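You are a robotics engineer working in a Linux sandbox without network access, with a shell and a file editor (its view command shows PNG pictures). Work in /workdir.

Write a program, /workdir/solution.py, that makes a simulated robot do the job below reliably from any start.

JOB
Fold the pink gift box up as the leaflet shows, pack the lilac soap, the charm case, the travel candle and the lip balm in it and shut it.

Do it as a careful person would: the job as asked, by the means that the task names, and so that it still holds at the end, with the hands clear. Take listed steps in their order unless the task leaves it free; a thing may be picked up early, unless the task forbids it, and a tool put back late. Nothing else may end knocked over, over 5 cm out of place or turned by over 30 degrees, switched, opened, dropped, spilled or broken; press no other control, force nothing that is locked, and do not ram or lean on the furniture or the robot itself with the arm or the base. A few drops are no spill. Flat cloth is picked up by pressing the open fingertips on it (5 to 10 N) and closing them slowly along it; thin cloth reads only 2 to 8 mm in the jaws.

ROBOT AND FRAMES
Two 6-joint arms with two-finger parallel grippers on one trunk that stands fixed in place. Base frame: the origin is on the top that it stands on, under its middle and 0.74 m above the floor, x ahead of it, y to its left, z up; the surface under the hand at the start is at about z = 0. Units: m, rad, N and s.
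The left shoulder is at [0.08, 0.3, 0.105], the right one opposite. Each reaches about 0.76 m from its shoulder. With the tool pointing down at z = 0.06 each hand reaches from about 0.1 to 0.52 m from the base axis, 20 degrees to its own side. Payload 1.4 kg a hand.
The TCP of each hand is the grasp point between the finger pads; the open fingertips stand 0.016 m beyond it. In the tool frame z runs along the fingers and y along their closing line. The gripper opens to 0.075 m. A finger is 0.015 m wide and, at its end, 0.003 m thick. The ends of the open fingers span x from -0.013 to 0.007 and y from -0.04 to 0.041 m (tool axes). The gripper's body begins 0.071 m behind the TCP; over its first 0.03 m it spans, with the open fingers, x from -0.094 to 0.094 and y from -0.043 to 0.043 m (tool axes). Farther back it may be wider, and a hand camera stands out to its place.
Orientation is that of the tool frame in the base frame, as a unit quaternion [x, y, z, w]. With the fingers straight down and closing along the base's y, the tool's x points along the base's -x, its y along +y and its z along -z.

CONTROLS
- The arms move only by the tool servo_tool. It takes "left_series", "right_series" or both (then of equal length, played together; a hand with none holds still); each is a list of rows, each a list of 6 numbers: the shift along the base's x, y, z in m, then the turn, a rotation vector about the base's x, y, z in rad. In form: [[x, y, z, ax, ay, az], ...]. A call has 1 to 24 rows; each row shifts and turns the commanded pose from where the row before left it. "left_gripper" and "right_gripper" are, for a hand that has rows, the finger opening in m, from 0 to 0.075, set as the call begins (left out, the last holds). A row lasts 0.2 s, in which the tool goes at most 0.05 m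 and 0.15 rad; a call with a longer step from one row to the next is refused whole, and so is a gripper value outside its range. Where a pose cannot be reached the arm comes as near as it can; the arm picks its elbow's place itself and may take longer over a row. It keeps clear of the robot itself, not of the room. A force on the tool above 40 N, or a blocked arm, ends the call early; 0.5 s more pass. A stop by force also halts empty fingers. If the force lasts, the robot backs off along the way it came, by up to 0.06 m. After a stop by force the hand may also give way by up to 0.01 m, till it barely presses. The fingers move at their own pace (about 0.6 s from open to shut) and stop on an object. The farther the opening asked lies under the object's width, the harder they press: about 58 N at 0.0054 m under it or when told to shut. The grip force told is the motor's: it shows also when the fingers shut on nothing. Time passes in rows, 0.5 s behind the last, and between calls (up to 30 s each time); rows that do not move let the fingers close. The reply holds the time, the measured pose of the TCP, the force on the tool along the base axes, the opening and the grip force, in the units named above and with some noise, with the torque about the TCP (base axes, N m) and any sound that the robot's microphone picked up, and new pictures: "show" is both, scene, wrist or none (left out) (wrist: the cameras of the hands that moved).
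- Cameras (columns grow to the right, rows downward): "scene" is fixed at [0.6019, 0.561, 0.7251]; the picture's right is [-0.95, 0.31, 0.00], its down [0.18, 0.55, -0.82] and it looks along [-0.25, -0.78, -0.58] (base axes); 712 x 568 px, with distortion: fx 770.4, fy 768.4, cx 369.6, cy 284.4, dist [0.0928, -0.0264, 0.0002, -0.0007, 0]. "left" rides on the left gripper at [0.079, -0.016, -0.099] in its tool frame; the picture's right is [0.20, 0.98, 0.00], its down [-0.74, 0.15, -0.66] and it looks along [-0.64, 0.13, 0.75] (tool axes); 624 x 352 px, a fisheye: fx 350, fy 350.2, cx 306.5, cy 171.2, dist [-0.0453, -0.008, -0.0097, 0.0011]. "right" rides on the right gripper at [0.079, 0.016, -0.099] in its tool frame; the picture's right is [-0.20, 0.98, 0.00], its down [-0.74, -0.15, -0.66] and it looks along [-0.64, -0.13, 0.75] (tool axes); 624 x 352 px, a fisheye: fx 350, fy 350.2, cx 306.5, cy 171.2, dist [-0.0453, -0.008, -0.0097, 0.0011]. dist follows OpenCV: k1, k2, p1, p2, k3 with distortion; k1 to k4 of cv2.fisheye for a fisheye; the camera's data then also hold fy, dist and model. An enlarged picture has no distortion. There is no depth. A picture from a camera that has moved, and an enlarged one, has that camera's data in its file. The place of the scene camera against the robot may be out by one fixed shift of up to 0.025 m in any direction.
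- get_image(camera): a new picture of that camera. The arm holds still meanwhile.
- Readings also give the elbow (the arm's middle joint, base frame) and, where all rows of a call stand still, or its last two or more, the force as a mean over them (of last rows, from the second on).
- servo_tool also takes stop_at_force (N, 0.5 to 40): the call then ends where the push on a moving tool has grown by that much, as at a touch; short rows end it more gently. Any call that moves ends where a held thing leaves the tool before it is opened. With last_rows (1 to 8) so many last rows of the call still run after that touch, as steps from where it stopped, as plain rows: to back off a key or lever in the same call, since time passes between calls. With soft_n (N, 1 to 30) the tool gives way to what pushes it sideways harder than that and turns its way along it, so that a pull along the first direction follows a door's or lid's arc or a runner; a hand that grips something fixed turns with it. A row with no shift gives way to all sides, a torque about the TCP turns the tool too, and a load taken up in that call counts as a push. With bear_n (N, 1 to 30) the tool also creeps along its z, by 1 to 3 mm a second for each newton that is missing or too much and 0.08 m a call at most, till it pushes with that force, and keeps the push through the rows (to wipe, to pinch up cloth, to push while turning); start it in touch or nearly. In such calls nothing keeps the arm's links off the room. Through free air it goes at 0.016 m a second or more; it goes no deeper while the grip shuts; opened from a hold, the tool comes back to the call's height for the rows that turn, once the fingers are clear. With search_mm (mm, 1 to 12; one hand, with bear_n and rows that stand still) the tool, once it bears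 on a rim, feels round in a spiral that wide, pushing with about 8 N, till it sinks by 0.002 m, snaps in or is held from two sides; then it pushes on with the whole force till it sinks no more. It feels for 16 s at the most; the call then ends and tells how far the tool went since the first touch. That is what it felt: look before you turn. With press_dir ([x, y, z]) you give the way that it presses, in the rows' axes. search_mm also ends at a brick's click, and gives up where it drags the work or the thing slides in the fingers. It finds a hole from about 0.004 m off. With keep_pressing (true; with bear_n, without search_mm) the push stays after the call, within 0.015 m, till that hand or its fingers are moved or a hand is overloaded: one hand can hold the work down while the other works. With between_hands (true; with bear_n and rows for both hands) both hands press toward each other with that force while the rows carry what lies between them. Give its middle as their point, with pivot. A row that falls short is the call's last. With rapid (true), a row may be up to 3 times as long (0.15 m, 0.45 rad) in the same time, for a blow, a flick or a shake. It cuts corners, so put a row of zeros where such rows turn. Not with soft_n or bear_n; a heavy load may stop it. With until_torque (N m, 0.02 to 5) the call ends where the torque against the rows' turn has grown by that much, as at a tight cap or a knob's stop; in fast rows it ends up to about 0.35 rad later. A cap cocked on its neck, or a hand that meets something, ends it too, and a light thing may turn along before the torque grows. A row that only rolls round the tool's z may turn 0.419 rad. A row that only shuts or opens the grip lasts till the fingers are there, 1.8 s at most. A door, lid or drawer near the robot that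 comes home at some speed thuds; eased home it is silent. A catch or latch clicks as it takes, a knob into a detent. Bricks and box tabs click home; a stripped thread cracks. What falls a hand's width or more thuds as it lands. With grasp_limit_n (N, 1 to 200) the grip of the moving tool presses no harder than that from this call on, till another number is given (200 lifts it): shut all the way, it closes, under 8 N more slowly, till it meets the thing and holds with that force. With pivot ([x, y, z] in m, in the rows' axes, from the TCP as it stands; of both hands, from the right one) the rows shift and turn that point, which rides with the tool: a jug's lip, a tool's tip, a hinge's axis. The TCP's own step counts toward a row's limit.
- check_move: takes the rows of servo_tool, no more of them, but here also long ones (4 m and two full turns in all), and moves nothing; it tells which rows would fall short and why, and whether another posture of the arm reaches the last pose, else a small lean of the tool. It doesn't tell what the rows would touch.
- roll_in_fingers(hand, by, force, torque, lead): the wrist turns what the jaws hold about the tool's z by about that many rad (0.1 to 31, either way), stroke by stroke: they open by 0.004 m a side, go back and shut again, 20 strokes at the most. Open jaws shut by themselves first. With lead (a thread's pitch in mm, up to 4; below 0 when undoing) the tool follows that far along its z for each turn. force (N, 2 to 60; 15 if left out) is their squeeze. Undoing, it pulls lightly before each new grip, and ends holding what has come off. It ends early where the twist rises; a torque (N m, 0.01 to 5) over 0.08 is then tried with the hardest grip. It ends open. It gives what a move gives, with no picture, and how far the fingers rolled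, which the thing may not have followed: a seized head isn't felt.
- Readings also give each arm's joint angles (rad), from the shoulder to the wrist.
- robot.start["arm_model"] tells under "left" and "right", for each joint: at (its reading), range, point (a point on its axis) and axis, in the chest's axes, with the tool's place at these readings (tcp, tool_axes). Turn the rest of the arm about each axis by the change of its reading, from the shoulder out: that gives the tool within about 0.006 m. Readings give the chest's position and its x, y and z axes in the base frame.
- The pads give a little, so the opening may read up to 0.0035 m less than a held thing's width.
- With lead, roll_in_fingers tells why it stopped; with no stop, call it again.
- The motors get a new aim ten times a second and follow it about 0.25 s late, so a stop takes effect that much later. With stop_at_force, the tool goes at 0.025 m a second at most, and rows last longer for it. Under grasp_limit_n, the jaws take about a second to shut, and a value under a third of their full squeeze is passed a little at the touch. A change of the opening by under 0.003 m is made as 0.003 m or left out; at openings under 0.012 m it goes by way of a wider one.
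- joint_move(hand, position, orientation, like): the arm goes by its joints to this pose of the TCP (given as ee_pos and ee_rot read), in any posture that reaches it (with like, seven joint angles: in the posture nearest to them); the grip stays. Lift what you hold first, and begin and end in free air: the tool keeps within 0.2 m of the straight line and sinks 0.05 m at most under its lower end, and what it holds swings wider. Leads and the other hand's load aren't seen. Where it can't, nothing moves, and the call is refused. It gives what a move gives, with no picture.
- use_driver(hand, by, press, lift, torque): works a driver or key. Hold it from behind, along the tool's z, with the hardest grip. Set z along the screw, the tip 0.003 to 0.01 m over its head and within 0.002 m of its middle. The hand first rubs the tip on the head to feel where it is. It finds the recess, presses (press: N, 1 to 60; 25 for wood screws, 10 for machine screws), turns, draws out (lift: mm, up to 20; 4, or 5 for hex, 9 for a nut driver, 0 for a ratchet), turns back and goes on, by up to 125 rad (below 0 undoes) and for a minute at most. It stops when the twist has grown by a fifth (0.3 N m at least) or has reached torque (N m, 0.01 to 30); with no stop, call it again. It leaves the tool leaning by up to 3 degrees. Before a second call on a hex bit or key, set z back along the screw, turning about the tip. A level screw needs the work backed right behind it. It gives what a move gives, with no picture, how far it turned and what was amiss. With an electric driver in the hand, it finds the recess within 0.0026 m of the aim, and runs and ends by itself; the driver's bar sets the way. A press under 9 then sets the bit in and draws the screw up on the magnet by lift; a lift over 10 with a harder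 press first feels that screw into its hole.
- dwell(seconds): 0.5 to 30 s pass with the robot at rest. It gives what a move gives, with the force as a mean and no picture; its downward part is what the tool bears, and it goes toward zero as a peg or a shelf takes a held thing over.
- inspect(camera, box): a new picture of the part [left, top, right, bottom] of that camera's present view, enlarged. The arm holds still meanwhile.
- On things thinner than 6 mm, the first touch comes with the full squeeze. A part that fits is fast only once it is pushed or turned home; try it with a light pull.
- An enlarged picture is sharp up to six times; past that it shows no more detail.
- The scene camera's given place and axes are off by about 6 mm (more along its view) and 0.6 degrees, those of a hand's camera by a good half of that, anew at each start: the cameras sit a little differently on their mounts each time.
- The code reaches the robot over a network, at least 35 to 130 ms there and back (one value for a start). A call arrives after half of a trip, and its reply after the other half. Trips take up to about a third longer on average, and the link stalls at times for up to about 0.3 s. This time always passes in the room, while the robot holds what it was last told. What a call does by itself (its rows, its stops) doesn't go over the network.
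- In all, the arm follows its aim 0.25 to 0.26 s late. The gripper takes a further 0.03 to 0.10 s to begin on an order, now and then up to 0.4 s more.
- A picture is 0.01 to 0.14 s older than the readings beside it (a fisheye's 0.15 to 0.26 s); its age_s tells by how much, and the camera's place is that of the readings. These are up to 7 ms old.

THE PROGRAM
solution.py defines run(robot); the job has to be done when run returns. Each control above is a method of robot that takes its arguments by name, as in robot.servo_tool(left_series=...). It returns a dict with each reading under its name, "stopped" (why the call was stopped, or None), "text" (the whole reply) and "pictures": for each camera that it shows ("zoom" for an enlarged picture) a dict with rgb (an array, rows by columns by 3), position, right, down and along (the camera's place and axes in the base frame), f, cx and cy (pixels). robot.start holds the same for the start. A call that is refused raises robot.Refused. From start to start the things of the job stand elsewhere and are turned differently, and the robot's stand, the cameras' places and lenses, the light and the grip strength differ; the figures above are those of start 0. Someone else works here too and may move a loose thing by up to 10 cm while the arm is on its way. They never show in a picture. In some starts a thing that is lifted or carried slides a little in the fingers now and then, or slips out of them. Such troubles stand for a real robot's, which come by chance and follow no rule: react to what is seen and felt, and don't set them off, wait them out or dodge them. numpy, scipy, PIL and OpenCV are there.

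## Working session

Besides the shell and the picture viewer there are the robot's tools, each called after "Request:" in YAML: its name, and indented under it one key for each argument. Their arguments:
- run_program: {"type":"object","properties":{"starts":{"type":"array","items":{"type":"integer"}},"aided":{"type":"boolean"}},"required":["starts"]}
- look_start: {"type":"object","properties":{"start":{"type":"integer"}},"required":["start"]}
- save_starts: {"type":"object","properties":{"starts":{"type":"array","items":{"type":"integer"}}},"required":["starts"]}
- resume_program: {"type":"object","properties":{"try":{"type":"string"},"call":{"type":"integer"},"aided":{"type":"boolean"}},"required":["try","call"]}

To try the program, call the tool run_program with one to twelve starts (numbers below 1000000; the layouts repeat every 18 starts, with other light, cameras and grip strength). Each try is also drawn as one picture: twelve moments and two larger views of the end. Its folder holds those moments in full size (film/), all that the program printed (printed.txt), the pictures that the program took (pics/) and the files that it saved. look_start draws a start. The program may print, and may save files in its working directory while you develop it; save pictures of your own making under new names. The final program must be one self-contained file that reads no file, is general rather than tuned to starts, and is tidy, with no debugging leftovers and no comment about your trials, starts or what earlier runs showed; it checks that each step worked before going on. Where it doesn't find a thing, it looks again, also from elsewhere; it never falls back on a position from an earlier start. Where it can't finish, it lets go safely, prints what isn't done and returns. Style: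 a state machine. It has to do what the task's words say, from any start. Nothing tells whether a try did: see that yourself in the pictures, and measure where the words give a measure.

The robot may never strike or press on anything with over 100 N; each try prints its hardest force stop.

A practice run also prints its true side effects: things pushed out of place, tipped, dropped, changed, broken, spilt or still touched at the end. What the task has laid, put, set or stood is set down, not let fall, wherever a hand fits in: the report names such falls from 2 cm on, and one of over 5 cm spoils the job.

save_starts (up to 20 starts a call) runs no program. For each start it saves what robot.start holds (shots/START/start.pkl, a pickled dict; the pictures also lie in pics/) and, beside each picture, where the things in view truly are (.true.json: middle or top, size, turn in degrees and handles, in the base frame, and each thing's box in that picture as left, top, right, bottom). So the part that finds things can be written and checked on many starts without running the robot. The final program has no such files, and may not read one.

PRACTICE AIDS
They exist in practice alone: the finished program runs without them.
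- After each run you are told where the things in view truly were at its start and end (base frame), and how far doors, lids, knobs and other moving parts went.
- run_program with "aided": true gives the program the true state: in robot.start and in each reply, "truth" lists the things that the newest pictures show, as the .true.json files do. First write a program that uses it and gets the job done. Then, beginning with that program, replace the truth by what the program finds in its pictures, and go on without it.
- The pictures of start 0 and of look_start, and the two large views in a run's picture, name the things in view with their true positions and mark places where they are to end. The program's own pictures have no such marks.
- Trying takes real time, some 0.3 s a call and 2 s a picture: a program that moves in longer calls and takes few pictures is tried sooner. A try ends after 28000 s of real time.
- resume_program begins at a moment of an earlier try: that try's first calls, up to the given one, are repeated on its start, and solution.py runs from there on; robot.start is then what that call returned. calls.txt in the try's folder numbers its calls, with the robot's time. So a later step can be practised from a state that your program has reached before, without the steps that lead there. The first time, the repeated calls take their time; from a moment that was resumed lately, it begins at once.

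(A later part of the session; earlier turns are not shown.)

```bash
cd /workdir && ./out 061 16; ./out 061 0; wc -l src/*.py
```

```text
#### 061_start16
== survey 1 t1 (178,80,2) h176 
  . look 4 s q0.86 -5 -1 +0.2
  . look 6 l q0.79 +1 -1 +0.1
  . look 8 l q0.96 +1 -1 +0.0
  . look 10 l q0.95 +1 -2 +0.0
  . look 12 l q0.00 +1 -2 +0.0
  . look 14 r q0.79 +1 -2 +0.0
  . look 16 r q0.98 +0 -2 -0.4
  . look 18 r q0.00 +0 -2 -0.4
  . gifts lilac [3, 0] charm [1, 1] trave [3, -4] lip b [4, -3]
== clear_table 19 t26 (178,81,2) h176 
== recover 23 t37 (178,81,2) h176 
!! TROUBLE the lilac soap is not where it was seen ['clear_table', 'park', 'carry', 'carry', 'hover']
   23  (178,81,2) h176  | w 75.0 75.0 F [0, 2, 0] [1, 0, 0]
  . look 31 lr q0.65 +2 +0 +0.0
== survey 31 t48 (178,81,2) h176 
  . look 34 s q0.85 +0 -2 -0.1
  . look 36 l q0.80 +1 -1 -0.2
  . look 38 l q0.96 +1 -1 -0.1
  . look 40 l q0.95 +1 -1 -0.1
  . look 42 l q0.00 +1 -1 -0.1
  . look 44 r q0.79 +1 -1 -0.1
  . look 46 r q0.98 +1 -1 -0.4
  . look 48 r q0.00 +1 -1 -0.4
  . gifts lilac [4, -1] charm [2, 0] trave [3, -3] lip b [4, -2]
== clear_table 49 t75 (178,81,2) h176 
== recover 53 t85 (178,81,2) h176 
!! TROUBLE the lilac soap is not where it was seen ['clear_table', 'park', 'carry', 'carry', 'hover']
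   53  (178,81,2) h176  | w 75.0 75.0 F [0, 2, 0] [0, 1, 1]
  . look 60 lr q0.66 +2 +0 +0.0
== survey 60 t97 (178,81,2) h176 
  . look 63 s q0.84 +0 -2 -0.1
  . look 65 l q0.80 +1 -1 -0.2
  . look 67 l q0.96 +1 -1 -0.1
  . look 69 l q0.95 +1 -1 -0.1
  . look 71 l q0.00 +1 -1 -0.1
  . look 73 r q0.75 +1 -1 -0.1
  . look 75 r q0.98 +1 -1 -0.4
  . look 77 r q0.00 +1 -1 -0.4
  . gifts lilac [4, -1] charm [1, 0] trave [3, -4] lip b [4, -2]
== clear_table 78 t124 (178,81,2) h176 
== recover 82 t134 (178,81,2) h176 
!! TROUBLE the lilac soap is not where it was seen ['clear_table', 'park', 'carry', 'carry', 'hover']
   82  (178,81,2) h176  | w 75.0 75.0 F [-1, 2, 0] [0, 0, 1]
== END recover 83 t134 (178,81,2) h176 
#### 061_start0
== survey 1 t1 (261,-298,2) h-5 
  . look 4 s q0.76 +2 +15 +0.0
  . look 6 l q0.00 +2 +15 +0.0
  . look 8 l q0.00 +2 +15 +0.0
  . look 10 r q0.74 +13 +6 +0.4
  . look 12 r q0.70 +11 +2 +0.5
  . look 14 r q0.69 +11 +2 +0.4
  . look 16 r q0.63 +10 +1 +0.3
  . gifts lilac [7, 5] charm [10, 1] trave [3, 1] lip b [5, 4]
== clear_table 17 t23 (261,-298,2) h-5 
== recover 23 t33 (261,-298,2) h-5 
!! TROUBLE the travel candle is not where it was seen ['clear_table', 'park', 'carry', 'carry', 'hover']
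   23  (261,-298,2) h-5  | w 75.0 75.0 F [0, 0, 0] [0, 2, -1]
  . look 29 lr q0.91 +8 +3 -0.1
== survey 29 t40 (261,-298,2) h-5 
  . look 32 s q0.76 +10 +3 +0.4
  . look 34 l q0.00 +10 +3 +0.4
  . look 36 l q0.00 +10 +3 +0.4
  . look 38 r q0.76 +9 +3 +0.4
  . look 40 r q0.72 +10 +2 +0.5
  . look 42 r q0.68 +11 +2 +0.3
  . look 44 r q0.63 +10 +2 +0.3
  . gifts lilac [7, 5] charm [9, 1] trave [5, 0] lip b [9, 4]
== clear_table 45 t65 (261,-298,2) h-5 
  . put trave [7, 1] [ 0.28 -0.5 ]
== clear_table 58 t86 (261,-298,2) h-5 
  . put lip b [-2, 2] [ 0.28 -0.6 ]
== clear_table 73 t107 (261,-298,2) h-5 
== centre_blank 73 t107 (261,-298,2) h-5 
  . look 82 lr q0.68 +10 -0 -0.0
== centre_blank 82 t129 (283,5,2) h3 
== calibrate 82 t129 (283,5,2) h3 
  . look 85 lr q0.69 +10 -0 +0.0
  . look 88 l q0.88 +10 -0 -0.0
  . look 90 l q0.64 +9 +1 +0.0
  . look 92 l q0.84 +9 +1 +0.0
  . look 95 l q0.55 +9 -0 +0.0
  . look 97 l q0.78 +9 +1 -0.0
  . look 100 r q0.80 +10 +1 +0.1
  . look 102 r q0.63 +9 +1 +0.1
  . look 104 r q0.85 +10 +1 +0.1
  . look 107 r q0.50 +9 +0 +0.0
  . look 109 r q0.76 +10 +0 +0.0
== overhang 109 t177 (282,5,2) h3 
  . look 115 lr q0.60 +10 +1 +0.1
== overhang 115 t189 (436,0,2) h1 
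== lift_sides 115 t189 (436,0,2) h1 
  . look 129 lr q0.71 +9 -0 +0.0
== lift_sides 129 t209 (289,-1,2) h1 s+38 s-37
== fold_side 129 t209 (289,-1,2) h1 s+38 s-37
  . look 142 lr q0.71 +9 +0 +0.2
== fold_side 142 t234 (282,-3,2) h-0 s+69 s-37
  . look 155 lr q0.69 +9 -1 -0.1
== fold_side 155 t258 (278,3,2) h-0 s+68 s-69
== fold_ear 155 t258 (278,3,2) h-0 s+68 s-69
  . look 169 lr q0.70 +9 +1 +0.3
== fold_ear 169 t290 (286,6,2) h6 s+68 be+86 s-68
  . look 184 lr q0.69 +9 +1 +0.4
== fold_ear 184 t318 (278,1,2) h4 s+69 fe+67 be+86 s-68
  . look 200 lr q0.68 +9 -1 +0.1
== fold_ear 200 t355 (278,-4,2) h-3 s+69 fe+67 be+86 s-69 be-88
  . look 215 lr q0.68 +8 -1 +0.1
== fold_ear 215 t383 (277,-1,2) h-3 s+69 fe+67 be+86 s-69 fe-82 be-88
== END raise_front 215 t383 (277,-1,2) h-3 s+69 fe+67 be+86 s-69 fe-82 be-88
  157 src/a_geom.py
  143 src/b_box.py
  140 src/c_view.py
  144 src/d_track.py
  102 src/e_find.py
  120 src/f_arms.py
  190 src/g_bench.py
  128 src/gg_gifts.py
  491 src/h_job.py
  121 src/x_base.py
   30 src/y_truth.py
   68 src/z_dev.py
 1834 total
```

```bash
cd /workdir && cat src/a_geom.py src/b_box.py src/c_view.py
```

```text
"""Folds the pink gift box, packs the four gifts into it and shuts it."""
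from collections import Counter

import cv2
import numpy as np
from scipy.spatial.transform import Rotation

# ---------------------------------------------------------------- geometry
# Poses are 4 x 4 matrices. Angles are in degrees, except for the arms' joints.

rad, deg, norm, invert = np.radians, np.degrees, np.linalg.norm, np.linalg.inv
X, Y, Z = np.eye(3)
ORIGIN = np.zeros(3)


class Trouble(Exception):
    """A step did not go as intended."""


def vec(*values):
    return np.array(values, float)


def unit(v):
    return v / norm(v)


def wrap(angle):
    return (angle + 180.0) % 360.0 - 180.0


def bearing(v):
    return deg(np.arctan2(v[1], v[0]))


def turn(vector):
    return cv2.Rodrigues(np.asarray(vector, float))[0]


def about(axis, angle):
    return turn(axis * rad(angle))


def pose(position, axes=np.eye(3)):
    matrix = np.eye(4)
    matrix[:3, :3], matrix[:3, 3] = axes, position
    return matrix


def apply(matrix, points):
    return points @ matrix[:3, :3].T + matrix[:3, 3]


def motion(six, centre):
    """The pose change for a shift and a rotation vector about a centre."""
    axes = turn(six[3:])
    return pose(centre - axes @ centre + six[:3], axes)


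def twists(axes, centre):
    """Shifts along three axes and turns about them at a centre, as columns about the origin."""
    return np.block([[axes, np.cross(centre, axes.T).T], [np.zeros((3, 3)), axes]])


def difference(a, b):
    """The shift and rotation vector that lead from pose a to pose b."""
    return np.r_[b[:3, 3] - a[:3, 3], Rotation.from_matrix(b[:3, :3] @ a[:3, :3].T).as_rotvec()]


def blend(a, b, share):
    return motion(share * difference(a, b), a[:3, 3]) @ a


def shares(amount):
    """Even fractions up to 1, as many as the amount rounded up."""
    count = max(1, int(np.ceil(amount)))
    return np.arange(1, count + 1) / count


def tool_axes(along, camera_side, lean=0.0):
    """Fingers along one direction, the camera toward another, the hand leaning toward it."""
    z = unit(along)
    x = unit(camera_side - z * (z @ camera_side))
    return np.stack([x, np.cross(z, x), z], 1) @ about(Y, -lean)


# ---------------------------------------------------------------- arm model

HANDS = {"left": 1, "right": -1}
OTHER = {"left": "right", "right": "left"}
JOINT_LOW = vec(-2.58, -1.536, 0.035, -1.536, -1.536, -2.059)
JOINT_HIGH = vec(2.58, 2.059, 3.054, 1.536, 1.536, 2.059)
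JOINT_STIFFNESS = vec(80, 80, 80, 10, 10, 10)
FLANGE = np.array([[0, 0, 1], [0, 1, 0], [-1, 0, 0.0]])
HAND_CAMERA = vec(0.079, 0, -0.099)
HAND_BALLS = np.array([(-0.044, 0, z, 0.045) for z in (-0.08, -0.13, -0.18)]
                      + [(x, y, -0.065, 0.038) for x in (-0.085, -0.005) for y in (-0.025, 0.025)]
                      + [(0.03, 0, -0.11, 0.025), (0.085, 0, -0.105, 0.032)])
TIP = 0.016
OPEN = 0.075


def shoulder(hand):
    return vec(0.06, 0.3 * HANDS[hand], 0.105)


def forward(hand, q):
    """The tool's pose for six joint angles, and the joints' twists about the origin."""
    links = [(Z, (0.02, 0, 0)), (Y, (0, 0, 0.264)), (Y, (0.245, 0, 0.06)),
             (Y, (0.074, 0, 0)), (Z, (0, 0, 0)), (X, (0.1663, 0, -0.044))]
    point, axes, joints = shoulder(hand), np.eye(3), []
    for (axis, link), angle in zip(links, q - vec(0, 0, np.pi / 2, 0, 0, 0)):
        joints.append((point, axes @ axis))
        axes = axes @ turn(axis * angle)
        point = point + axes @ link
    points, spins = (np.array(a) for a in zip(*joints))
    return pose(point, axes @ FLANGE), np.hstack([np.cross(points, spins), spins]).T


def inverse(hand, tool):
    """Joint angles for a tool pose; beyond the arm's length the elbow comes out straight."""
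    wrist = apply(tool, vec(-0.044, 0, -0.1663)) - shoulder(hand)
    swing = np.arctan2(wrist[1], wrist[0])
    m = turn(-swing * Z) @ tool[:3, :3] @ FLANGE.T
    pitch = (np.arctan2(-m[2, 0], m[0, 0]) + 1.5) % (2 * np.pi) - 1.5
    r = np.hypot(wrist[0], wrist[1]) - 0.02 - 0.074 * np.cos(pitch)
    z = wrist[2] + 0.074 * np.sin(pitch)
    upper, fore = 0.264, np.hypot(0.245, 0.06)
    bend = np.arccos(np.clip((r * r + z * z - upper**2 - fore**2) / (2 * upper * fore), -1, 1))
    lift = np.arctan2(r, z) - np.arctan2(fore * np.sin(bend), upper + fore * np.cos(bend))
    elbow = bend + np.arctan2(0.06, 0.245)
    return vec(swing, lift, elbow, pitch - lift - elbow + np.pi / 2,
               np.arcsin(np.clip(m[1, 0], -1, 1)), np.arctan2(-m[1, 2], m[1, 1]))


def slack(q):
    """How far the joints are from their ends and from a straight elbow."""
    return min(np.min(q - JOINT_LOW), np.min(JOINT_HIGH - q), q[2] - 0.5)


def room(hand, q, bounds):
    """How far the hand is from the camera mast, from its own arm and from two bounds in y."""
    top = shoulder(hand)
    elbow = top + turn(q[0] * Z) @ (0.02 * X + turn(q[1] * Y) @ (0.264 * Z))
    balls = apply(forward(hand, q)[0], HAND_BALLS[:, :3])
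    posts = [(ORIGIN, 0.45 * Z, 0.022), (ORIGIN, 0.1 * Z, 0.05),
             (top - 0.07 * Z, top, 0.06), (top, elbow, 0.05)]
    gaps = [norm(np.linspace(start, end, 16)[:, None] - balls, axis=2) - radius
            for start, end, radius in posts] + [balls[:, 1] - bounds[0], bounds[1] - balls[:, 1]]
    return (np.vstack(gaps) - HAND_BALLS[:, 3]).min()


def fingertip(point, axes, offset=0.0):
    """The tool pose that has a fingertip, so far along the closing line, at a point."""
    return pose(point - axes @ vec(0, offset, TIP), axes)


# ---------------------------------------------------------------- box model
# Box frame: origin in the middle of the base, x toward the front wall, z up.
# "+" and "-" name the panels on its +y and -y side. Outlines are in mm, flat.

CARD = 0.003
TAG = {1: "+", -1: "-"}


class Panel:
    """A convex piece of card that hinges on its parent; `cuts` are its free edges."""

    def __init__(self, parent, hinge, outward, outline, cuts):
        self.parent = parent
        self.hinge = vec(*hinge, 0) / 1000
        self.outward = vec(*outward, 0)
        self.axis = np.cross(self.outward, Z)
        self.outline = np.array([(u, v, 0) for u, v in outline]) / 1000
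        steps = np.roll(self.outline, -1, 0) - self.outline
        self.normals = np.cross(steps, Z) / norm(steps, axis=1)[:, None]
        self.normals *= np.sign(self.normals[0] @ (self.outline[0] - self.outline.mean(0)))
        self.bounds = np.sum(self.outline * self.normals, 1)
        marks = [(i, share) for i, step in enumerate(steps)
                 for share in shares(norm(step) / 0.005)[:-1]]
        self.cut = [i in cuts for i, _ in marks]
        self.rim = np.array([(self.outline[i] + steps[i] * share
                              + self.normals[i] * (i not in cuts) * CARD / 2, self.normals[i])
                             for i, share in marks])


def across(near, far, near_half, far_half):
    return [(near, -near_half), (near, near_half), (far, far_half), (far, -far_half)]


def make_panels():
    panels = {
        "base": Panel(None, (0, 0), (1, 0), across(-66.6, 66.7, 91.5, 91.5), []),
        "front": Panel("base", (66.7, 0), (1, 0), across(66.7, 109.7, 92, 92), [1, 3]),
        "top": Panel("front", (109.7, 0), (1, 0), across(109.7, 116.4, 88, 88), []),
        "inner": Panel("top", (116.4, 0), (1, 0), across(116.4, 156.6, 88.4, 85.4), [1, 2, 3]),
        "back": Panel("base", (-66.6, 0), (-1, 0), across(-66.6, -109.3, 91, 91), [1, 3]),
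        "lid": Panel("back", (-109.3, 0), (-1, 0), across(-109.3, -232.3, 87, 87), []),
        "tuck": Panel("lid", (-232.3, 0), (-1, 0), across(-232.3, -267, 82, 70), [1, 2, 3]),
    }
    for s, tag in TAG.items():
        shapes = {
            "side": ("base", (0, 91.5), (0, 1),
                     [(-63.2, 91.5), (63.2, 91.5), (63.2, 134.7), (-63.2, 134.7)], [2]),
            "front ear": ("side" + tag, (63.2, 113.8), (1, 0),
                          [(63.2, 132.7), (63.2, 94.4), (117.8, 94.4), (117.8, 123), (98, 132.7)],
                          [1, 2, 3, 4]),
            "back ear": ("side" + tag, (-63.2, 113.8), (-1, 0),
                         [(-63.2, 132.7), (-63.2, 94), (-112, 94), (-112, 123), (-95, 132.7)],
                         [1, 2, 3, 4]),
            "wing": ("lid", (-171.4, 86.7), (0, 1),
                     [(-227, 87), (-115, 87), (-119, 96), (-129, 106), (-141, 115),
                      (-155, 121.2), (-213, 121.2)], [1, 2, 3, 4, 5, 6]),
        }
        for name, (parent, hinge, outward, outline, cuts) in shapes.items():
            panels[name + tag] = Panel(parent, (hinge[0], s * hinge[1]),
                                       (outward[0], s * outward[1]),
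                                       [(u, s * v) for u, v in outline], cuts)
    return panels


def hangs_on(name, crease):
    return name is not None and (name == crease or hangs_on(PANELS[name].parent, crease))


PANELS = make_panels()
CREASES = list(PANELS)[1:]
RIM_CUT = np.concatenate([panel.cut for panel in PANELS.values()])
RIM_HANGS = np.array([[hangs_on(name, crease) for crease in CREASES]
                      for name, panel in PANELS.items() for _ in panel.rim])


def lying(x, y, heading):
    return pose((x, y, CARD / 2), about(Z, heading))


class Box:
    """The pose of the box, the angle of each crease, and the frames of its panels."""

    def __init__(self, place, angles=()):
        self.place, self.centre, self.heading = place, place[:3, 3], bearing(place[:, 0])
        self.angles = {**dict.fromkeys(CREASES, 0.0), **dict(angles)}
        self.frames = {"base": place}
        for name in CREASES:
            panel = PANELS[name]
            fold = motion(np.r_[ORIGIN, panel.axis * rad(self.angles[name])], panel.hinge)
            self.frames[name] = self.frames[panel.parent] @ fold

    def folded(self, angles):
        return Box(self.place, {**self.angles, **angles})

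    def placed(self, place):
        return Box(place, self.angles)

    def raised(self, height):
        return self.placed(pose(height * Z) @ self.place)

    def stages(self, goal):
        """Small steps from this state to another."""
        change = {name: goal.angles[name] - self.angles[name] for name in CREASES}
        step = difference(self.place, goal.place)
        amount = max(norm(step[:3]) / 0.04, norm(step[3:]) / 0.14,
                     max(abs(a) for a in change.values()) / 8)
        return [Box(blend(self.place, goal.place, share),
                    {name: self.angles[name] + share * change[name] for name in CREASES})
                for share in shares(amount)]

    def hinge(self, name):
        """A point on a crease, and its direction."""
        frame, panel = self.frames[name], PANELS[name]
        return apply(frame, panel.hinge), frame[:3, :3] @ panel.axis

    def corners(self):
        return np.concatenate([apply(self.frames[n], p.outline) for n, p in PANELS.items()])

    def rim(self):
        """Points on all edges, with the outward direction and the panel's normal at each."""
        parts = []
        for name, frame in self.frames.items():
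            points, outward = np.moveaxis(PANELS[name].rim @ frame[:3, :3].T, 1, 0)
            parts.append([points + frame[:3, 3], outward, np.zeros_like(points) + frame[:3, 2]])
        return np.concatenate(parts, 1)

    def covers(self, eye, points):
        """Which of the points have card before or behind them as seen from the eye."""
        return self.hides(eye, eye + 5 * (points - eye))

    def hides(self, eye, points):
        """Which of the points lie behind some panel as seen from the eye."""
        hidden = np.zeros(len(points), bool)
        for name, frame in self.frames.items():
            panel, back = PANELS[name], invert(frame)
            start, ends = apply(back, eye), apply(back, points)
            crossing = ends[:, 2] * np.sign(start[2]) < -CARD / 4
            share = start[2] / np.where(crossing, start[2] - ends[:, 2], 1.0)
            hits = start + share[:, None] * (ends - start)
            hidden |= crossing & ((hits @ panel.normals.T - panel.bounds).max(1) < CARD / 2)
        return hidden


# ---------------------------------------------------------------- pictures

TABLE_TINT = vec(0.93, 1.0, 0.86)


class View:
    """A picture with its camera, and the colour classes that the searches use."""

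    def __init__(self, name, picture, joints=None, balance=None):
        self.name, self.lens, self.joints = name, picture, joints
        self.given = pose(picture["position"],
                          np.array([picture["right"], picture["down"], picture["along"]]).T)
        self.camera = self.given
        rgb = cv2.GaussianBlur(np.asarray(picture["rgb"], np.float32), (0, 0), 0.8) + 2
        self.height, self.width = rgb.shape[:2]
        ratio = rgb / rgb[..., 1:2]
        green = ((ratio[..., 0] < 0.99) & (ratio[..., 0] > 0.8) & (ratio[..., 2] < 0.97)
                 & (rgb[..., 1] > 70))
        self.balance = np.ones(3) if balance is None else balance
        if green.mean() > 0.05:
            self.balance = TABLE_TINT / np.median(ratio[green], 0)
        self.rgb = rgb * self.balance.astype(np.float32)
        r, g, b = np.moveaxis(self.rgb, 2, 0)
        self.light = (r + g + b) / 3
        self.red, self.blue = np.log(r / g), np.log(b / g)
        self.pink = self.red - np.abs(self.blue - 0.02)
        self.blush = r - g - np.abs(b - 1.02 * g)
        self.table = (self.red < 0) & (self.red > -0.25) & (self.blue < -0.05) & (self.light > 40)
        self.table_light = np.median(self.light[self.table]) if self.table.any() else 255
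        self.card = (1 * (self.pink > 0.17) - (self.pink < -0.08)) * (self.light > 40)

    @property
    def eye(self):
        return self.camera[:3, 3]

    def project(self, points):
        x, y, z = np.moveaxis((points - self.eye) @ self.camera[:3, :3], -1, 0)
        model, k = self.lens.get("model"), self.lens.get("dist")
        if model == "fisheye":
            r = np.hypot(x, y) + 1e-9
            t = np.minimum(np.arctan2(r, z), 1.35)
            scale = t * np.polyval([k[3], k[2], k[1], k[0], 1], t * t) / r
            x, y = x * scale, y * scale
        else:
            x, y = x / np.maximum(z, 1e-3), y / np.maximum(z, 1e-3)
            if model:
                r2 = np.minimum(x * x + y * y, 1.0)
                scale = np.polyval([k[4], k[1], k[0], 1], r2)
                x, y = (x * scale + 2 * k[2] * x * y + k[3] * (r2 + 2 * x * x),
                        y * scale + 2 * k[3] * x * y + k[2] * (r2 + 2 * y * y))
        return np.stack([self.lens["f"] * x + self.lens["cx"],
                         self.lens.get("fy", self.lens["f"]) * y + self.lens["cy"]], -1)

    def ground(self, pixel, height):
        """The point at a height that shows at a pixel."""
        ray = self.camera[:3, 2].copy()
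        for _ in range(12):
            ray += self.camera[:3, :2] @ (pixel - self.project(self.eye + ray)) / self.lens["f"]
        return self.eye + ray * (height - self.eye[2]) / min(ray[2], -1e-3)

    def inside(self, pixels, border=2):
        return np.all((pixels > border) & (pixels < vec(self.width, self.height) - 1 - border), -1)

    @staticmethod
    def read(image, pixels):
        return cv2.remap(image, pixels.astype(np.float32), None, cv2.INTER_LINEAR)

    def astride(self, box, gap):
        """For each rim point, the step that passes its edge by `gap` as the camera sees it."""
        points, outward, normal = box.rim()
        step = np.cross(points - self.eye, np.cross(outward, normal))
        return points, step * (gap * np.sign(np.sum(step * outward, 1)) / norm(step, axis=1))[:, None]

    def probes(self, box, gap):
        """Pairs of points just inside and just outside the box's silhouette."""
        points, step = self.astride(box, gap)
        keep = box.covers(self.eye, points - step) & ~box.covers(self.eye, points + step)
        return np.stack([points - step, points + step])[:, keep]

    def agreement(self, probes):
        """How many probe pairs straddle an end of the card, less those that contradict it."""
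        pixels = self.project(probes)
        columns, rows = np.moveaxis(pixels.round().astype(int), -1, 0)
        seen = self.card[rows % self.height, columns % self.width] * self.inside(pixels)
        inner, outer = seen[..., 0, :], seen[..., 1, :]
        return np.sum(1.0 * (inner - outer == 2) - 0.7 * (inner < 0) - 0.7 * (outer > 0), -1)

    def match_rim(self, box, reach):
        """Pairs the box's edges with the ends of pink found within `reach` pixels of them.

        Gives the rim indices, the side of the card that faces the camera, the edges' normals
        and the pixels found, and then the indices of all rim points that ought to show.
        """
        points, outward, normal = box.rim()
        sight = self.eye - points
        facing = np.sum(sight * normal, 1) / norm(sight, axis=1)
        face = np.sign(facing)[:, None] * CARD / 2
        near = points + face * normal
        pixels = self.project(near)
        along = self.project(near + 0.001 * np.cross(outward, normal)) - pixels
        out = along[:, ::-1] * (1, -1) / (norm(along, axis=1)[:, None] + 1e-9)
        spread = np.sum((self.project(near + 0.001 * outward) - pixels) * out, 1)
        out *= np.sign(spread)[:, None]
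        cut = np.sum((self.project(points - face * normal) - pixels) * out, 1) * RIM_CUT
        backed = box.covers(self.eye, sum(self.astride(box, 0.005)))
        due = np.flatnonzero(self.inside(pixels, 5) & (np.abs(facing) > 0.12)
                             & (~backed | (cut > 1)) & ~box.hides(self.eye, near))
        if not len(due):
            return due, face[due], out[due], pixels[due], due
        pixels, out, cut = pixels[due, None], out[due, None], cut[due, None, None]
        steps = np.arange(-reach, reach + 0.1, 0.5 if reach < 12 else 1.0)
        line = pixels + out * steps[None, :, None]
        before, beyond = line - 2.5 * out, line + (3 + np.maximum(cut, 0)) * out
        fall = self.read(self.blush, line - out) - self.read(self.blush, line + out)
        ground = self.read(self.pink, beyond)
        good = ((self.read(self.pink, before) > 0.17)
                & (fall > 0.22 * self.read(self.blush, before))
                & (fall >= np.roll(fall, 1, 1)) & (fall > np.roll(fall, -1, 1))
                & ((ground < -0.07) | ((ground > 0.17) & (cut[..., 0] > 1)))
                & (self.read(self.light, beyond) > 0.5 * self.read(self.light, before))
                & self.inside(before) & self.inside(beyond))
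        good[:, [0, -1]] = False
        rows = np.flatnonzero(good.any(1))
        best = np.argmin(np.where(good, np.abs(steps), np.inf), 1)[rows]
        low, mid, high = (fall[rows, best + k] for k in (-1, 0, 1))
        shift = (steps[1] - steps[0]) * 0.5 * (low - high) / (low - 2 * mid + high)
        out = out[rows, 0]
        return due[rows], face[due[rows]], out, line[rows, best] + shift[:, None] * out, due

    def rim_error(self, box, match):
        """How many pixels each paired edge is off, and how that changes as the edge moves."""
        index, face, out, found, _ = match
        points, _, normal = box.rim()[:, index]
        points = points + face * normal
        pixels = self.project(points)
        slope = np.stack([np.sum((self.project(points + 1e-4 * axis) - pixels) * out, 1)
                          for axis in (X, Y, Z)], 1) / 1e-4
        return np.sum((pixels - found) * out, 1), np.hstack([slope, np.cross(points, slope)])
```

```bash
cd /workdir && cat src/d_track.py src/e_find.py src/f_arms.py
```

```text
# ---------------------------------------------------------------- tracking

def six(shift, angle):
    return np.r_[[shift] * 3, [rad(angle)] * 3]


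class Tracker:
    """A Kalman filter over the box's state and the errors of the arms and cameras.

    Each arm has offsets of its joints, of its foot and of its camera's mount. Each picture has
    a small error of its own as well.
    """

    SLOTS = {"left": slice(0, 18), "right": slice(18, 36), "scene": slice(36, 42)}
    PICTURE, PLACE, FOLDS = slice(42, 48), slice(48, 54), slice(54, 68)

    def __init__(self):
        arm = np.r_[rad(vec(0.7, 1, 2, 2, 2, 3)), six(0.002, 0.3), six(0.002, 0.25)]
        self.errors = np.zeros(48)
        self.spread = np.diag(np.r_[arm, arm, six(0.012, 0.5), np.ones(26)] ** 2)
        self.box, self.loose = Box(lying(0.25, 0, 0)), set()

    def foot(self, hand):
        return motion(self.errors[self.SLOTS[hand]][6:12], shoulder(hand))

    def tool(self, hand, joints):
        """Where the tool truly is at these joint readings."""
        return self.foot(hand) @ forward(hand, joints + self.errors[self.SLOTS[hand]][:6])[0]

    def joints(self, hand, tool):
        """The joint readings at which the tool truly has this pose."""
        return inverse(hand, invert(self.foot(hand)) @ tool) - self.errors[self.SLOTS[hand]][:6]

    def correct(self, view):
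        """Sets the view's true camera pose; gives the camera's twist for each error."""
        slot, columns = self.SLOTS[view.name], np.zeros((6, 48))
        errors = self.errors[slot]
        if view.name == "scene":
            view.camera = motion(errors, view.given[:3, 3]) @ view.given
            columns[:, slot] = twists(np.eye(3), view.eye)
        else:
            hand, tool = view.name, self.tool(view.name, view.joints)
            mount = invert(forward(hand, view.joints)[0]) @ view.given
            view.camera = tool @ motion(errors[12:], HAND_CAMERA) @ mount
            columns[:, slot] = np.hstack([forward(hand, view.joints + errors[:6])[1],
                                          twists(np.eye(3), shoulder(hand)),
                                          twists(tool[:3, :3], view.eye)])
        columns[:, self.PICTURE] = twists(np.eye(3), view.eye)
        view.camera = motion(self.errors[self.PICTURE], view.eye) @ view.camera
        return columns

    def forget(self, slot, deviations):
        self.spread[slot, :] = self.spread[:, slot] = 0
        self.spread[slot, slot] = np.diag(np.square(deviations))

    def expect(self, box, loose=()):
        """Starts anew from where the box ought to be; the `loose` creases are in doubt."""
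        self.box, self.loose = box, self.loose | set(loose)
        self.forget(self.PLACE, vec(0.03, 0.03, 0.0004, 0.004, 0.004, 0.3))
        self.forget(self.FOLDS, rad([15 if name in self.loose else 5 if box.angles[name] > 5
                                     else 0.7 for name in CREASES]))

    def locate(self, views):
        """Looks for the box all over the table."""
        boxes = [self.search(views, self.box.placed(lying(0.25, 0, heading)), 0.42, 45)
                 for heading in (0, 90, 180, 270)]
        self.expect(max(boxes, key=lambda box: sum(view.agreement(view.probes(box, 0.014))
                                                   for view in views)))

    def observe(self, views, span, swing):
        """Finds the box in pictures; gives the best share of its edges that one of them shows."""
        seen = self.search(views, self.box, span, swing)
        for name in [name for name in CREASES if name in self.loose]:
            seen = self.sweep(views, seen, name)
        self.box, self.loose = seen.placed(self.box.place), set()
        if norm(difference(self.box.place, seen.place) * six(1, 8)) > 0.06:
            self.expect(seen)
        return max([self.fit(view, self.search([view], self.box.placed(seen.place), 0.035, 8))
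                    for view in views])

    @staticmethod
    def search(views, box, span, swing):
        """The box, slid by up to `span` and turned by up to `swing` to where it agrees best."""
        for gap, angle in ((0.018, 8), (0.009, 3), (0.004, 1.5)):
            shifts = np.arange(-np.ceil(span / gap), np.ceil(span / gap) + 1) * gap
            shifts = np.stack(np.meshgrid(shifts, shifts, 0), -1).reshape(-1, 3)
            probes = [view.probes(box, gap)[:, ::round(gap / 0.0045)] for view in views]
            best = []
            for k in np.arange(-np.ceil(swing / angle), np.ceil(swing / angle) + 1):
                turned = motion(np.r_[ORIGIN, rad(k * angle) * Z], box.corners().mean(0))
                scores = sum(view.agreement(apply(turned, pairs) + shifts[:, None, None])
                             for view, pairs in zip(views, probes))
                scores = scores - 20 * norm(shifts, axis=1) - 0.01 * abs(k) * angle
                best.append((scores.max(), pose(shifts[scores.argmax()]) @ turned))
            box = box.placed(max(best, key=lambda b: b[0])[1] @ box.place)
            span, swing = 1.3 * gap, 1.3 * angle
        return box

    @staticmethod
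    def sweep(views, box, name):
        """The box with one crease at the angle at which it agrees best."""
        def score(trial):
            return (sum(view.agreement(view.probes(trial, 0.003))
                        + len(view.match_rim(trial, 3)[0]) for view in views)
                    - 0.15 * abs(trial.angles[name] - box.angles[name]))

        return max([box] + [box.folded({name: angle}) for angle in range(0, 101, 5)], key=score)

    def shift_state(self, box, errors, change):
        self.errors = errors + change[:48]
        self.box = Box(motion(change[self.PLACE], box.centre) @ box.place,
                       zip(CREASES, list(box.angles.values()) + deg(change[self.FOLDS])))

    def fit(self, view, seen):
        """Fits the box's edges to a picture, from where it was seen; gives the share found."""
        self.forget(self.PICTURE, six(0.0012, 0.25))
        box, errors, change = self.box, self.errors, np.zeros(68)
        self.box, change[self.PLACE] = seen, difference(box.place, seen.place)
        prior = weight = invert(self.spread)
        for reach in (18, 12, 8, 5, 4, 3):
            columns = self.correct(view)
            match = view.match_rim(self.box, reach)
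            if len(match[0]) < 25:
                self.box, self.errors = box, errors
                self.correct(view)
                return 0.0
            miss, slope = view.rim_error(self.box, match)
            points, axes = np.moveaxis([self.box.hinge(name) for name in CREASES], 1, 0)
            creases = np.hstack([np.cross(points, axes), axes]).T
            rows = np.hstack([-slope @ columns, slope @ twists(np.eye(3), self.box.centre),
                              slope @ creases * RIM_HANGS[match[0]]])
            miss = miss - rows @ change
            for _ in range(5):
                trust = 1 / (1 + ((miss + rows @ change) * 4 / reach) ** 2) / (reach / 3) ** 2
                weight = prior + rows.T @ (rows * trust[:, None])
                change = np.linalg.solve(weight, -rows.T @ (trust * miss))
            self.shift_state(box, errors, change)
        self.surprise = change @ prior @ change
        self.correct(view)
        self.errors[self.PICTURE] = 0
        self.spread = invert(weight)
        return len(match[0]) / len(match[4])


# ---------------------------------------------------------------- gifts and table

COMPASS = np.array([about(Z, 15 * k)[:2, 0] for k in range(24)])
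CELL = 0.005
CELLS = np.moveaxis(np.mgrid[-0.1:0.7:CELL, -0.85:0.85:CELL, 0:1][..., 0], 0, -1)


def lilac(view):
    return (view.blue > 0.13) & (view.red > 0.05) & (view.pink < 0.14) & (view.light > 30)


def teal(view):
    return (view.red < -0.33) & (view.light > 20)


def gold(view):
    return (view.red > 0.02) & (view.blue < -0.2 - view.red) & (view.light > 25)


def tin(view):
    return gold(view) | ((view.red > -0.025) & (view.red < 0.16)
                         & (view.light > 0.9 * view.table_light))


class Gift:
    """A gift's shape and colour. Its frame lies on its underside, y across the gripped width.

    Its outline repeats every `period` degrees, and `gilt` tells whether it shows any gold.
    """

    def __init__(self, size, corner, period, colour, gilt=False):
        self.length, self.width, self.height = size
        self.period, self.colour, self.gilt = period, colour, gilt
        ring = COMPASS * corner + np.sign(COMPASS + 1e-6) * (vec(*size[:2]) / 2 - corner)
        self.rings = np.array([[(x, y, z) for x, y in ring] for z in (self.height - 0.001, 0.002)])

    def fit(self, view, blob, level):
        """The misfit and the place at which the gift matches a blob best; its sides may be dark."""
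        extent = (blob @ COMPASS.T).max(0)
        spot = view.ground(extent @ COMPASS / 12, level + self.height)

        def trial(heading):
            place = pose((*spot[:2], level), about(Z, heading))
            top, foot = (view.project(apply(place, self.rings)) @ COMPASS.T).max(1)
            shift = np.zeros(2)
            for _ in range(8):
                rest = extent - COMPASS @ shift
                rest = rest - np.clip(rest, top, np.maximum(top, foot))
                shift += rest @ COMPASS / 12
            return (rest.std() + 0.5 * abs(rest.mean())) / top.mean(), place, shift

        misfit, place, shift = min(map(trial, range(0, self.period, 3)), key=lambda t: t[0])
        return misfit, pose(view.ground(view.project(spot) + shift, spot[2]) - spot) @ place

    def sightings(self, view, level=0.0):
        """Misfit and place for each blob in a picture with the gift's colour, size and shape."""
        mask = cv2.morphologyEx(cv2.medianBlur(self.colour(view).astype(np.uint8), 3),
                                cv2.MORPH_CLOSE, np.ones((5, 5)))
        found, golden, ground = [], gold(view), view.table | (view.pink > 0.17)
        for blob in cv2.findContours(mask, cv2.RETR_EXTERNAL, cv2.CHAIN_APPROX_SIMPLE)[0]:
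            hull = cv2.convexHull(blob)
            if cv2.contourArea(hull) < 100 or not view.inside(hull).all():
                continue
            area = cv2.fillConvexPoly(np.zeros_like(mask), hull, 1) > 0
            fringe = (cv2.polylines(np.zeros_like(mask), [hull], True, 1, 13) > 0) & ~area
            if ((golden[area].mean() > 0.04) == self.gilt and mask[area].mean() > 0.4
                    and ground[fringe].mean() > 0.45):
                misfit, place = self.fit(view, hull[:, 0], level)
                if misfit < 0.13 and norm(place[:2, 3] - (0.25, 0)) < 0.85:
                    found.append((misfit, place))
        return found


GIFTS = {
    "lilac soap": Gift((0.072, 0.048, 0.026), 0.005, 180, lilac),
    "charm case": Gift((0.042, 0.042, 0.030), 0.003, 90, teal),
    "travel candle": Gift((0.044, 0.044, 0.028), 0.022, 1, tin, gilt=True),
    "lip balm": Gift((0.036, 0.036, 0.024), 0.018, 1, tin),
}


def bare_table(views):
    """Which of the cells a hand's camera has seen as bare table top."""
    bare = np.zeros(CELLS.shape[:2], bool)
    for view in views:
        bare |= ((view.read(view.table.astype(np.float32), view.project(CELLS)) > 0.5)
                 & (norm(CELLS - view.eye, axis=2) < 1.6 * view.eye[2]))
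    return cv2.medianBlur(bare.astype(np.uint8), 5)


def front_edge(views):
    """The x at which the table ends between the arms."""
    ends = (bare_table(views) * CELLS[..., 0]).max(0)
    return np.percentile(ends[np.abs(CELLS[0, :, 1]) < 0.2], 60)


def free_spots(views):
    """Points with bare table all round them."""
    width = cv2.distanceTransform(np.pad(bare_table(views), 1), cv2.DIST_L2, 5)[1:-1, 1:-1] * CELL
    return CELLS[::5, ::5][width[::5, ::5] > 0.06]


# ---------------------------------------------------------------- arm motion

HAND_HULL = np.array([(0, -0.04, TIP), (0, 0.04, TIP), (-0.095, -0.05, -0.055),
                      (-0.095, 0.05, -0.055), (0.01, -0.06, -0.06), (0.01, 0.06, -0.06),
                      (0.1, 0, -0.08)])


class Arms:
    """Moves the arms along paths of joint readings, made from true poses."""

    def __init__(self, robot, tracker):
        self.robot, self.tracker = robot, tracker
        self.reply = robot.dwell(seconds=0.5)
        self.aim = {hand: self.joints(hand) for hand in HANDS}
        self.clicks, self.bounds = 0, (-1, 1)

    def joints(self, hand):
        axes = Rotation.from_quat(self.reply[hand + "_ee_rot"]).as_matrix()
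        return inverse(hand, pose(self.reply[hand + "_ee_pos"], axes))

    def tool(self, hand):
        return self.tracker.tool(hand, self.joints(hand))

    def width(self, hand):
        return self.reply[hand + "_grip_width"]

    def ease(self, hand, *tools):
        """How freely the arm takes the worst of these poses; below 0, it cannot."""
        postures = [self.tracker.joints(hand, tool) for tool in tools]
        least = min(slack(q) for q in postures)
        return least if least < 0 else min(least, *(8 * room(hand, q, self.bounds) for q in postures))

    def nearest(self, hand, tool):
        return np.clip(self.tracker.joints(hand, tool), JOINT_LOW, JOINT_HIGH)

    def solve(self, hand, tool, force=ORIGIN, torque=ORIGIN):
        """Joint aims for a pose, set beyond it so that the soft joints push with a force."""
        q = self.tracker.joints(hand, tool)
        wrench = np.r_[force, np.cross(apply(tool, TIP * Z), force) + torque]
        q = q + wrench @ forward(hand, q)[1] / JOINT_STIFFNESS
        if slack(q) < -0.03:
            raise Trouble(f"the {hand} hand cannot reach its goal")
        return np.clip(q, JOINT_LOW, JOINT_HIGH)

    def play(self, paths, grips=None, pace=0.03, rest=0, may_slip=False):
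        """Runs paths of joint aims, the hands in step, at `pace` metres a row at most.

        With `may_slip`, the move goes on to its end when card leaves the jaws.
        """
        rows = {hand: [] for hand in paths}
        for i in range(max(len(path) for path in paths.values())):
            legs = {hand: (self.aim[hand], path[min(i, len(path) - 1)])
                    for hand, path in paths.items()}
            amount = max(self.rows_needed(hand, *leg, pace) for hand, leg in legs.items())
            for hand, (start, end) in legs.items():
                rows[hand] += self.steps(hand, start, end, amount).tolist()
                self.aim[hand] = end
        orders = {hand + "_gripper": float(width) for hand, width in (grips or {}).items()}
        rows = {hand + "_series": part + [[0.0] * 6] * rest for hand, part in rows.items()}
        for i in range(0, max(len(part) for part in rows.values()), 24):
            self.reply = self.robot.servo_tool(
                **{key: part[i:i + 24] for key, part in rows.items()}, **orders)
            self.clicks += (self.reply.get("heard") or "").count("click")
            orders = {}
            if self.reply["stopped"] or "out of reach" in self.reply["text"]:
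                ends = {hand: [q] for hand, q in self.aim.items()}
                self.aim = {hand: self.joints(hand) for hand in HANDS}
                reason = self.reply["stopped"] or "an arm fell short of its path"
                if may_slip and "left the tool" in reason:
                    return self.play(ends, grips, pace, rest)
                raise Trouble(reason)

    @staticmethod
    def steps(hand, start, end, amount):
        tools = [forward(hand, start + share * (end - start))[0] for share in (0, *shares(amount))]
        return np.array([difference(a, b) for a, b in zip(tools, tools[1:])])

    def rows_needed(self, hand, start, end, pace):
        steps = self.steps(hand, start, end, np.abs(end - start).sum() / 0.15)
        return len(steps) * max(norm(steps[:, :3], axis=1).max() / pace,
                                norm(steps[:, 3:], axis=1).max() / 0.147)

    def line(self, hand, tool):
        """Joint aims along the straight way from where the tool is to a pose."""
        start = self.tool(hand)
        step = difference(start, tool)
        return [self.solve(hand, blend(start, tool, share))
                for share in shares(max(norm(step[:3]) / 0.055, norm(step[3:]) / 0.28))]

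    def move(self, hand, tool, grip=None, pace=0.02, rest=0):
        self.play({hand: self.line(hand, tool)}, None if grip is None else {hand: grip}, pace, rest)

    def grip(self, grips):
        self.play({hand: [self.aim[hand]] for hand in grips}, grips)

    def settle(self, goals):
        """Makes up for the joints' friction, so that the tools come to rest at their goals."""
        for _ in range(2):
            if all(norm(difference(self.tool(hand), tool)[:3]) < 0.002
                   for hand, tool in goals.items()):
                return
            aims = {hand: self.aim[hand] + np.clip(self.solve(hand, tool) - self.joints(hand),
                                                   -0.03, 0.03) for hand, tool in goals.items()}
            self.play({hand: [np.clip(q, JOINT_LOW, JOINT_HIGH)] for hand, q in aims.items()})

    def route(self, hand, end, height):
        """Joint aims up, across and down to a posture, the hand keeping above a height."""
        start, path = self.joints(hand), []
        for share in (0, *shares(np.abs(end - start).max() / 0.42)):
            tool = self.tracker.tool(hand, start + share * (end - start))
            lack = max(0.0, height - apply(tool, HAND_HULL)[:, 2].min())
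            if share or lack:
                path.append(self.nearest(hand, pose(lack * Z) @ tool))
        return path + [end] * bool(lack)

    def travel(self, goals, grips=None, height=0.08, rest=0):
        self.play({hand: self.route(hand, self.solve(hand, tool), height)
                   for hand, tool in goals.items()}, grips, 0.048, rest)
```

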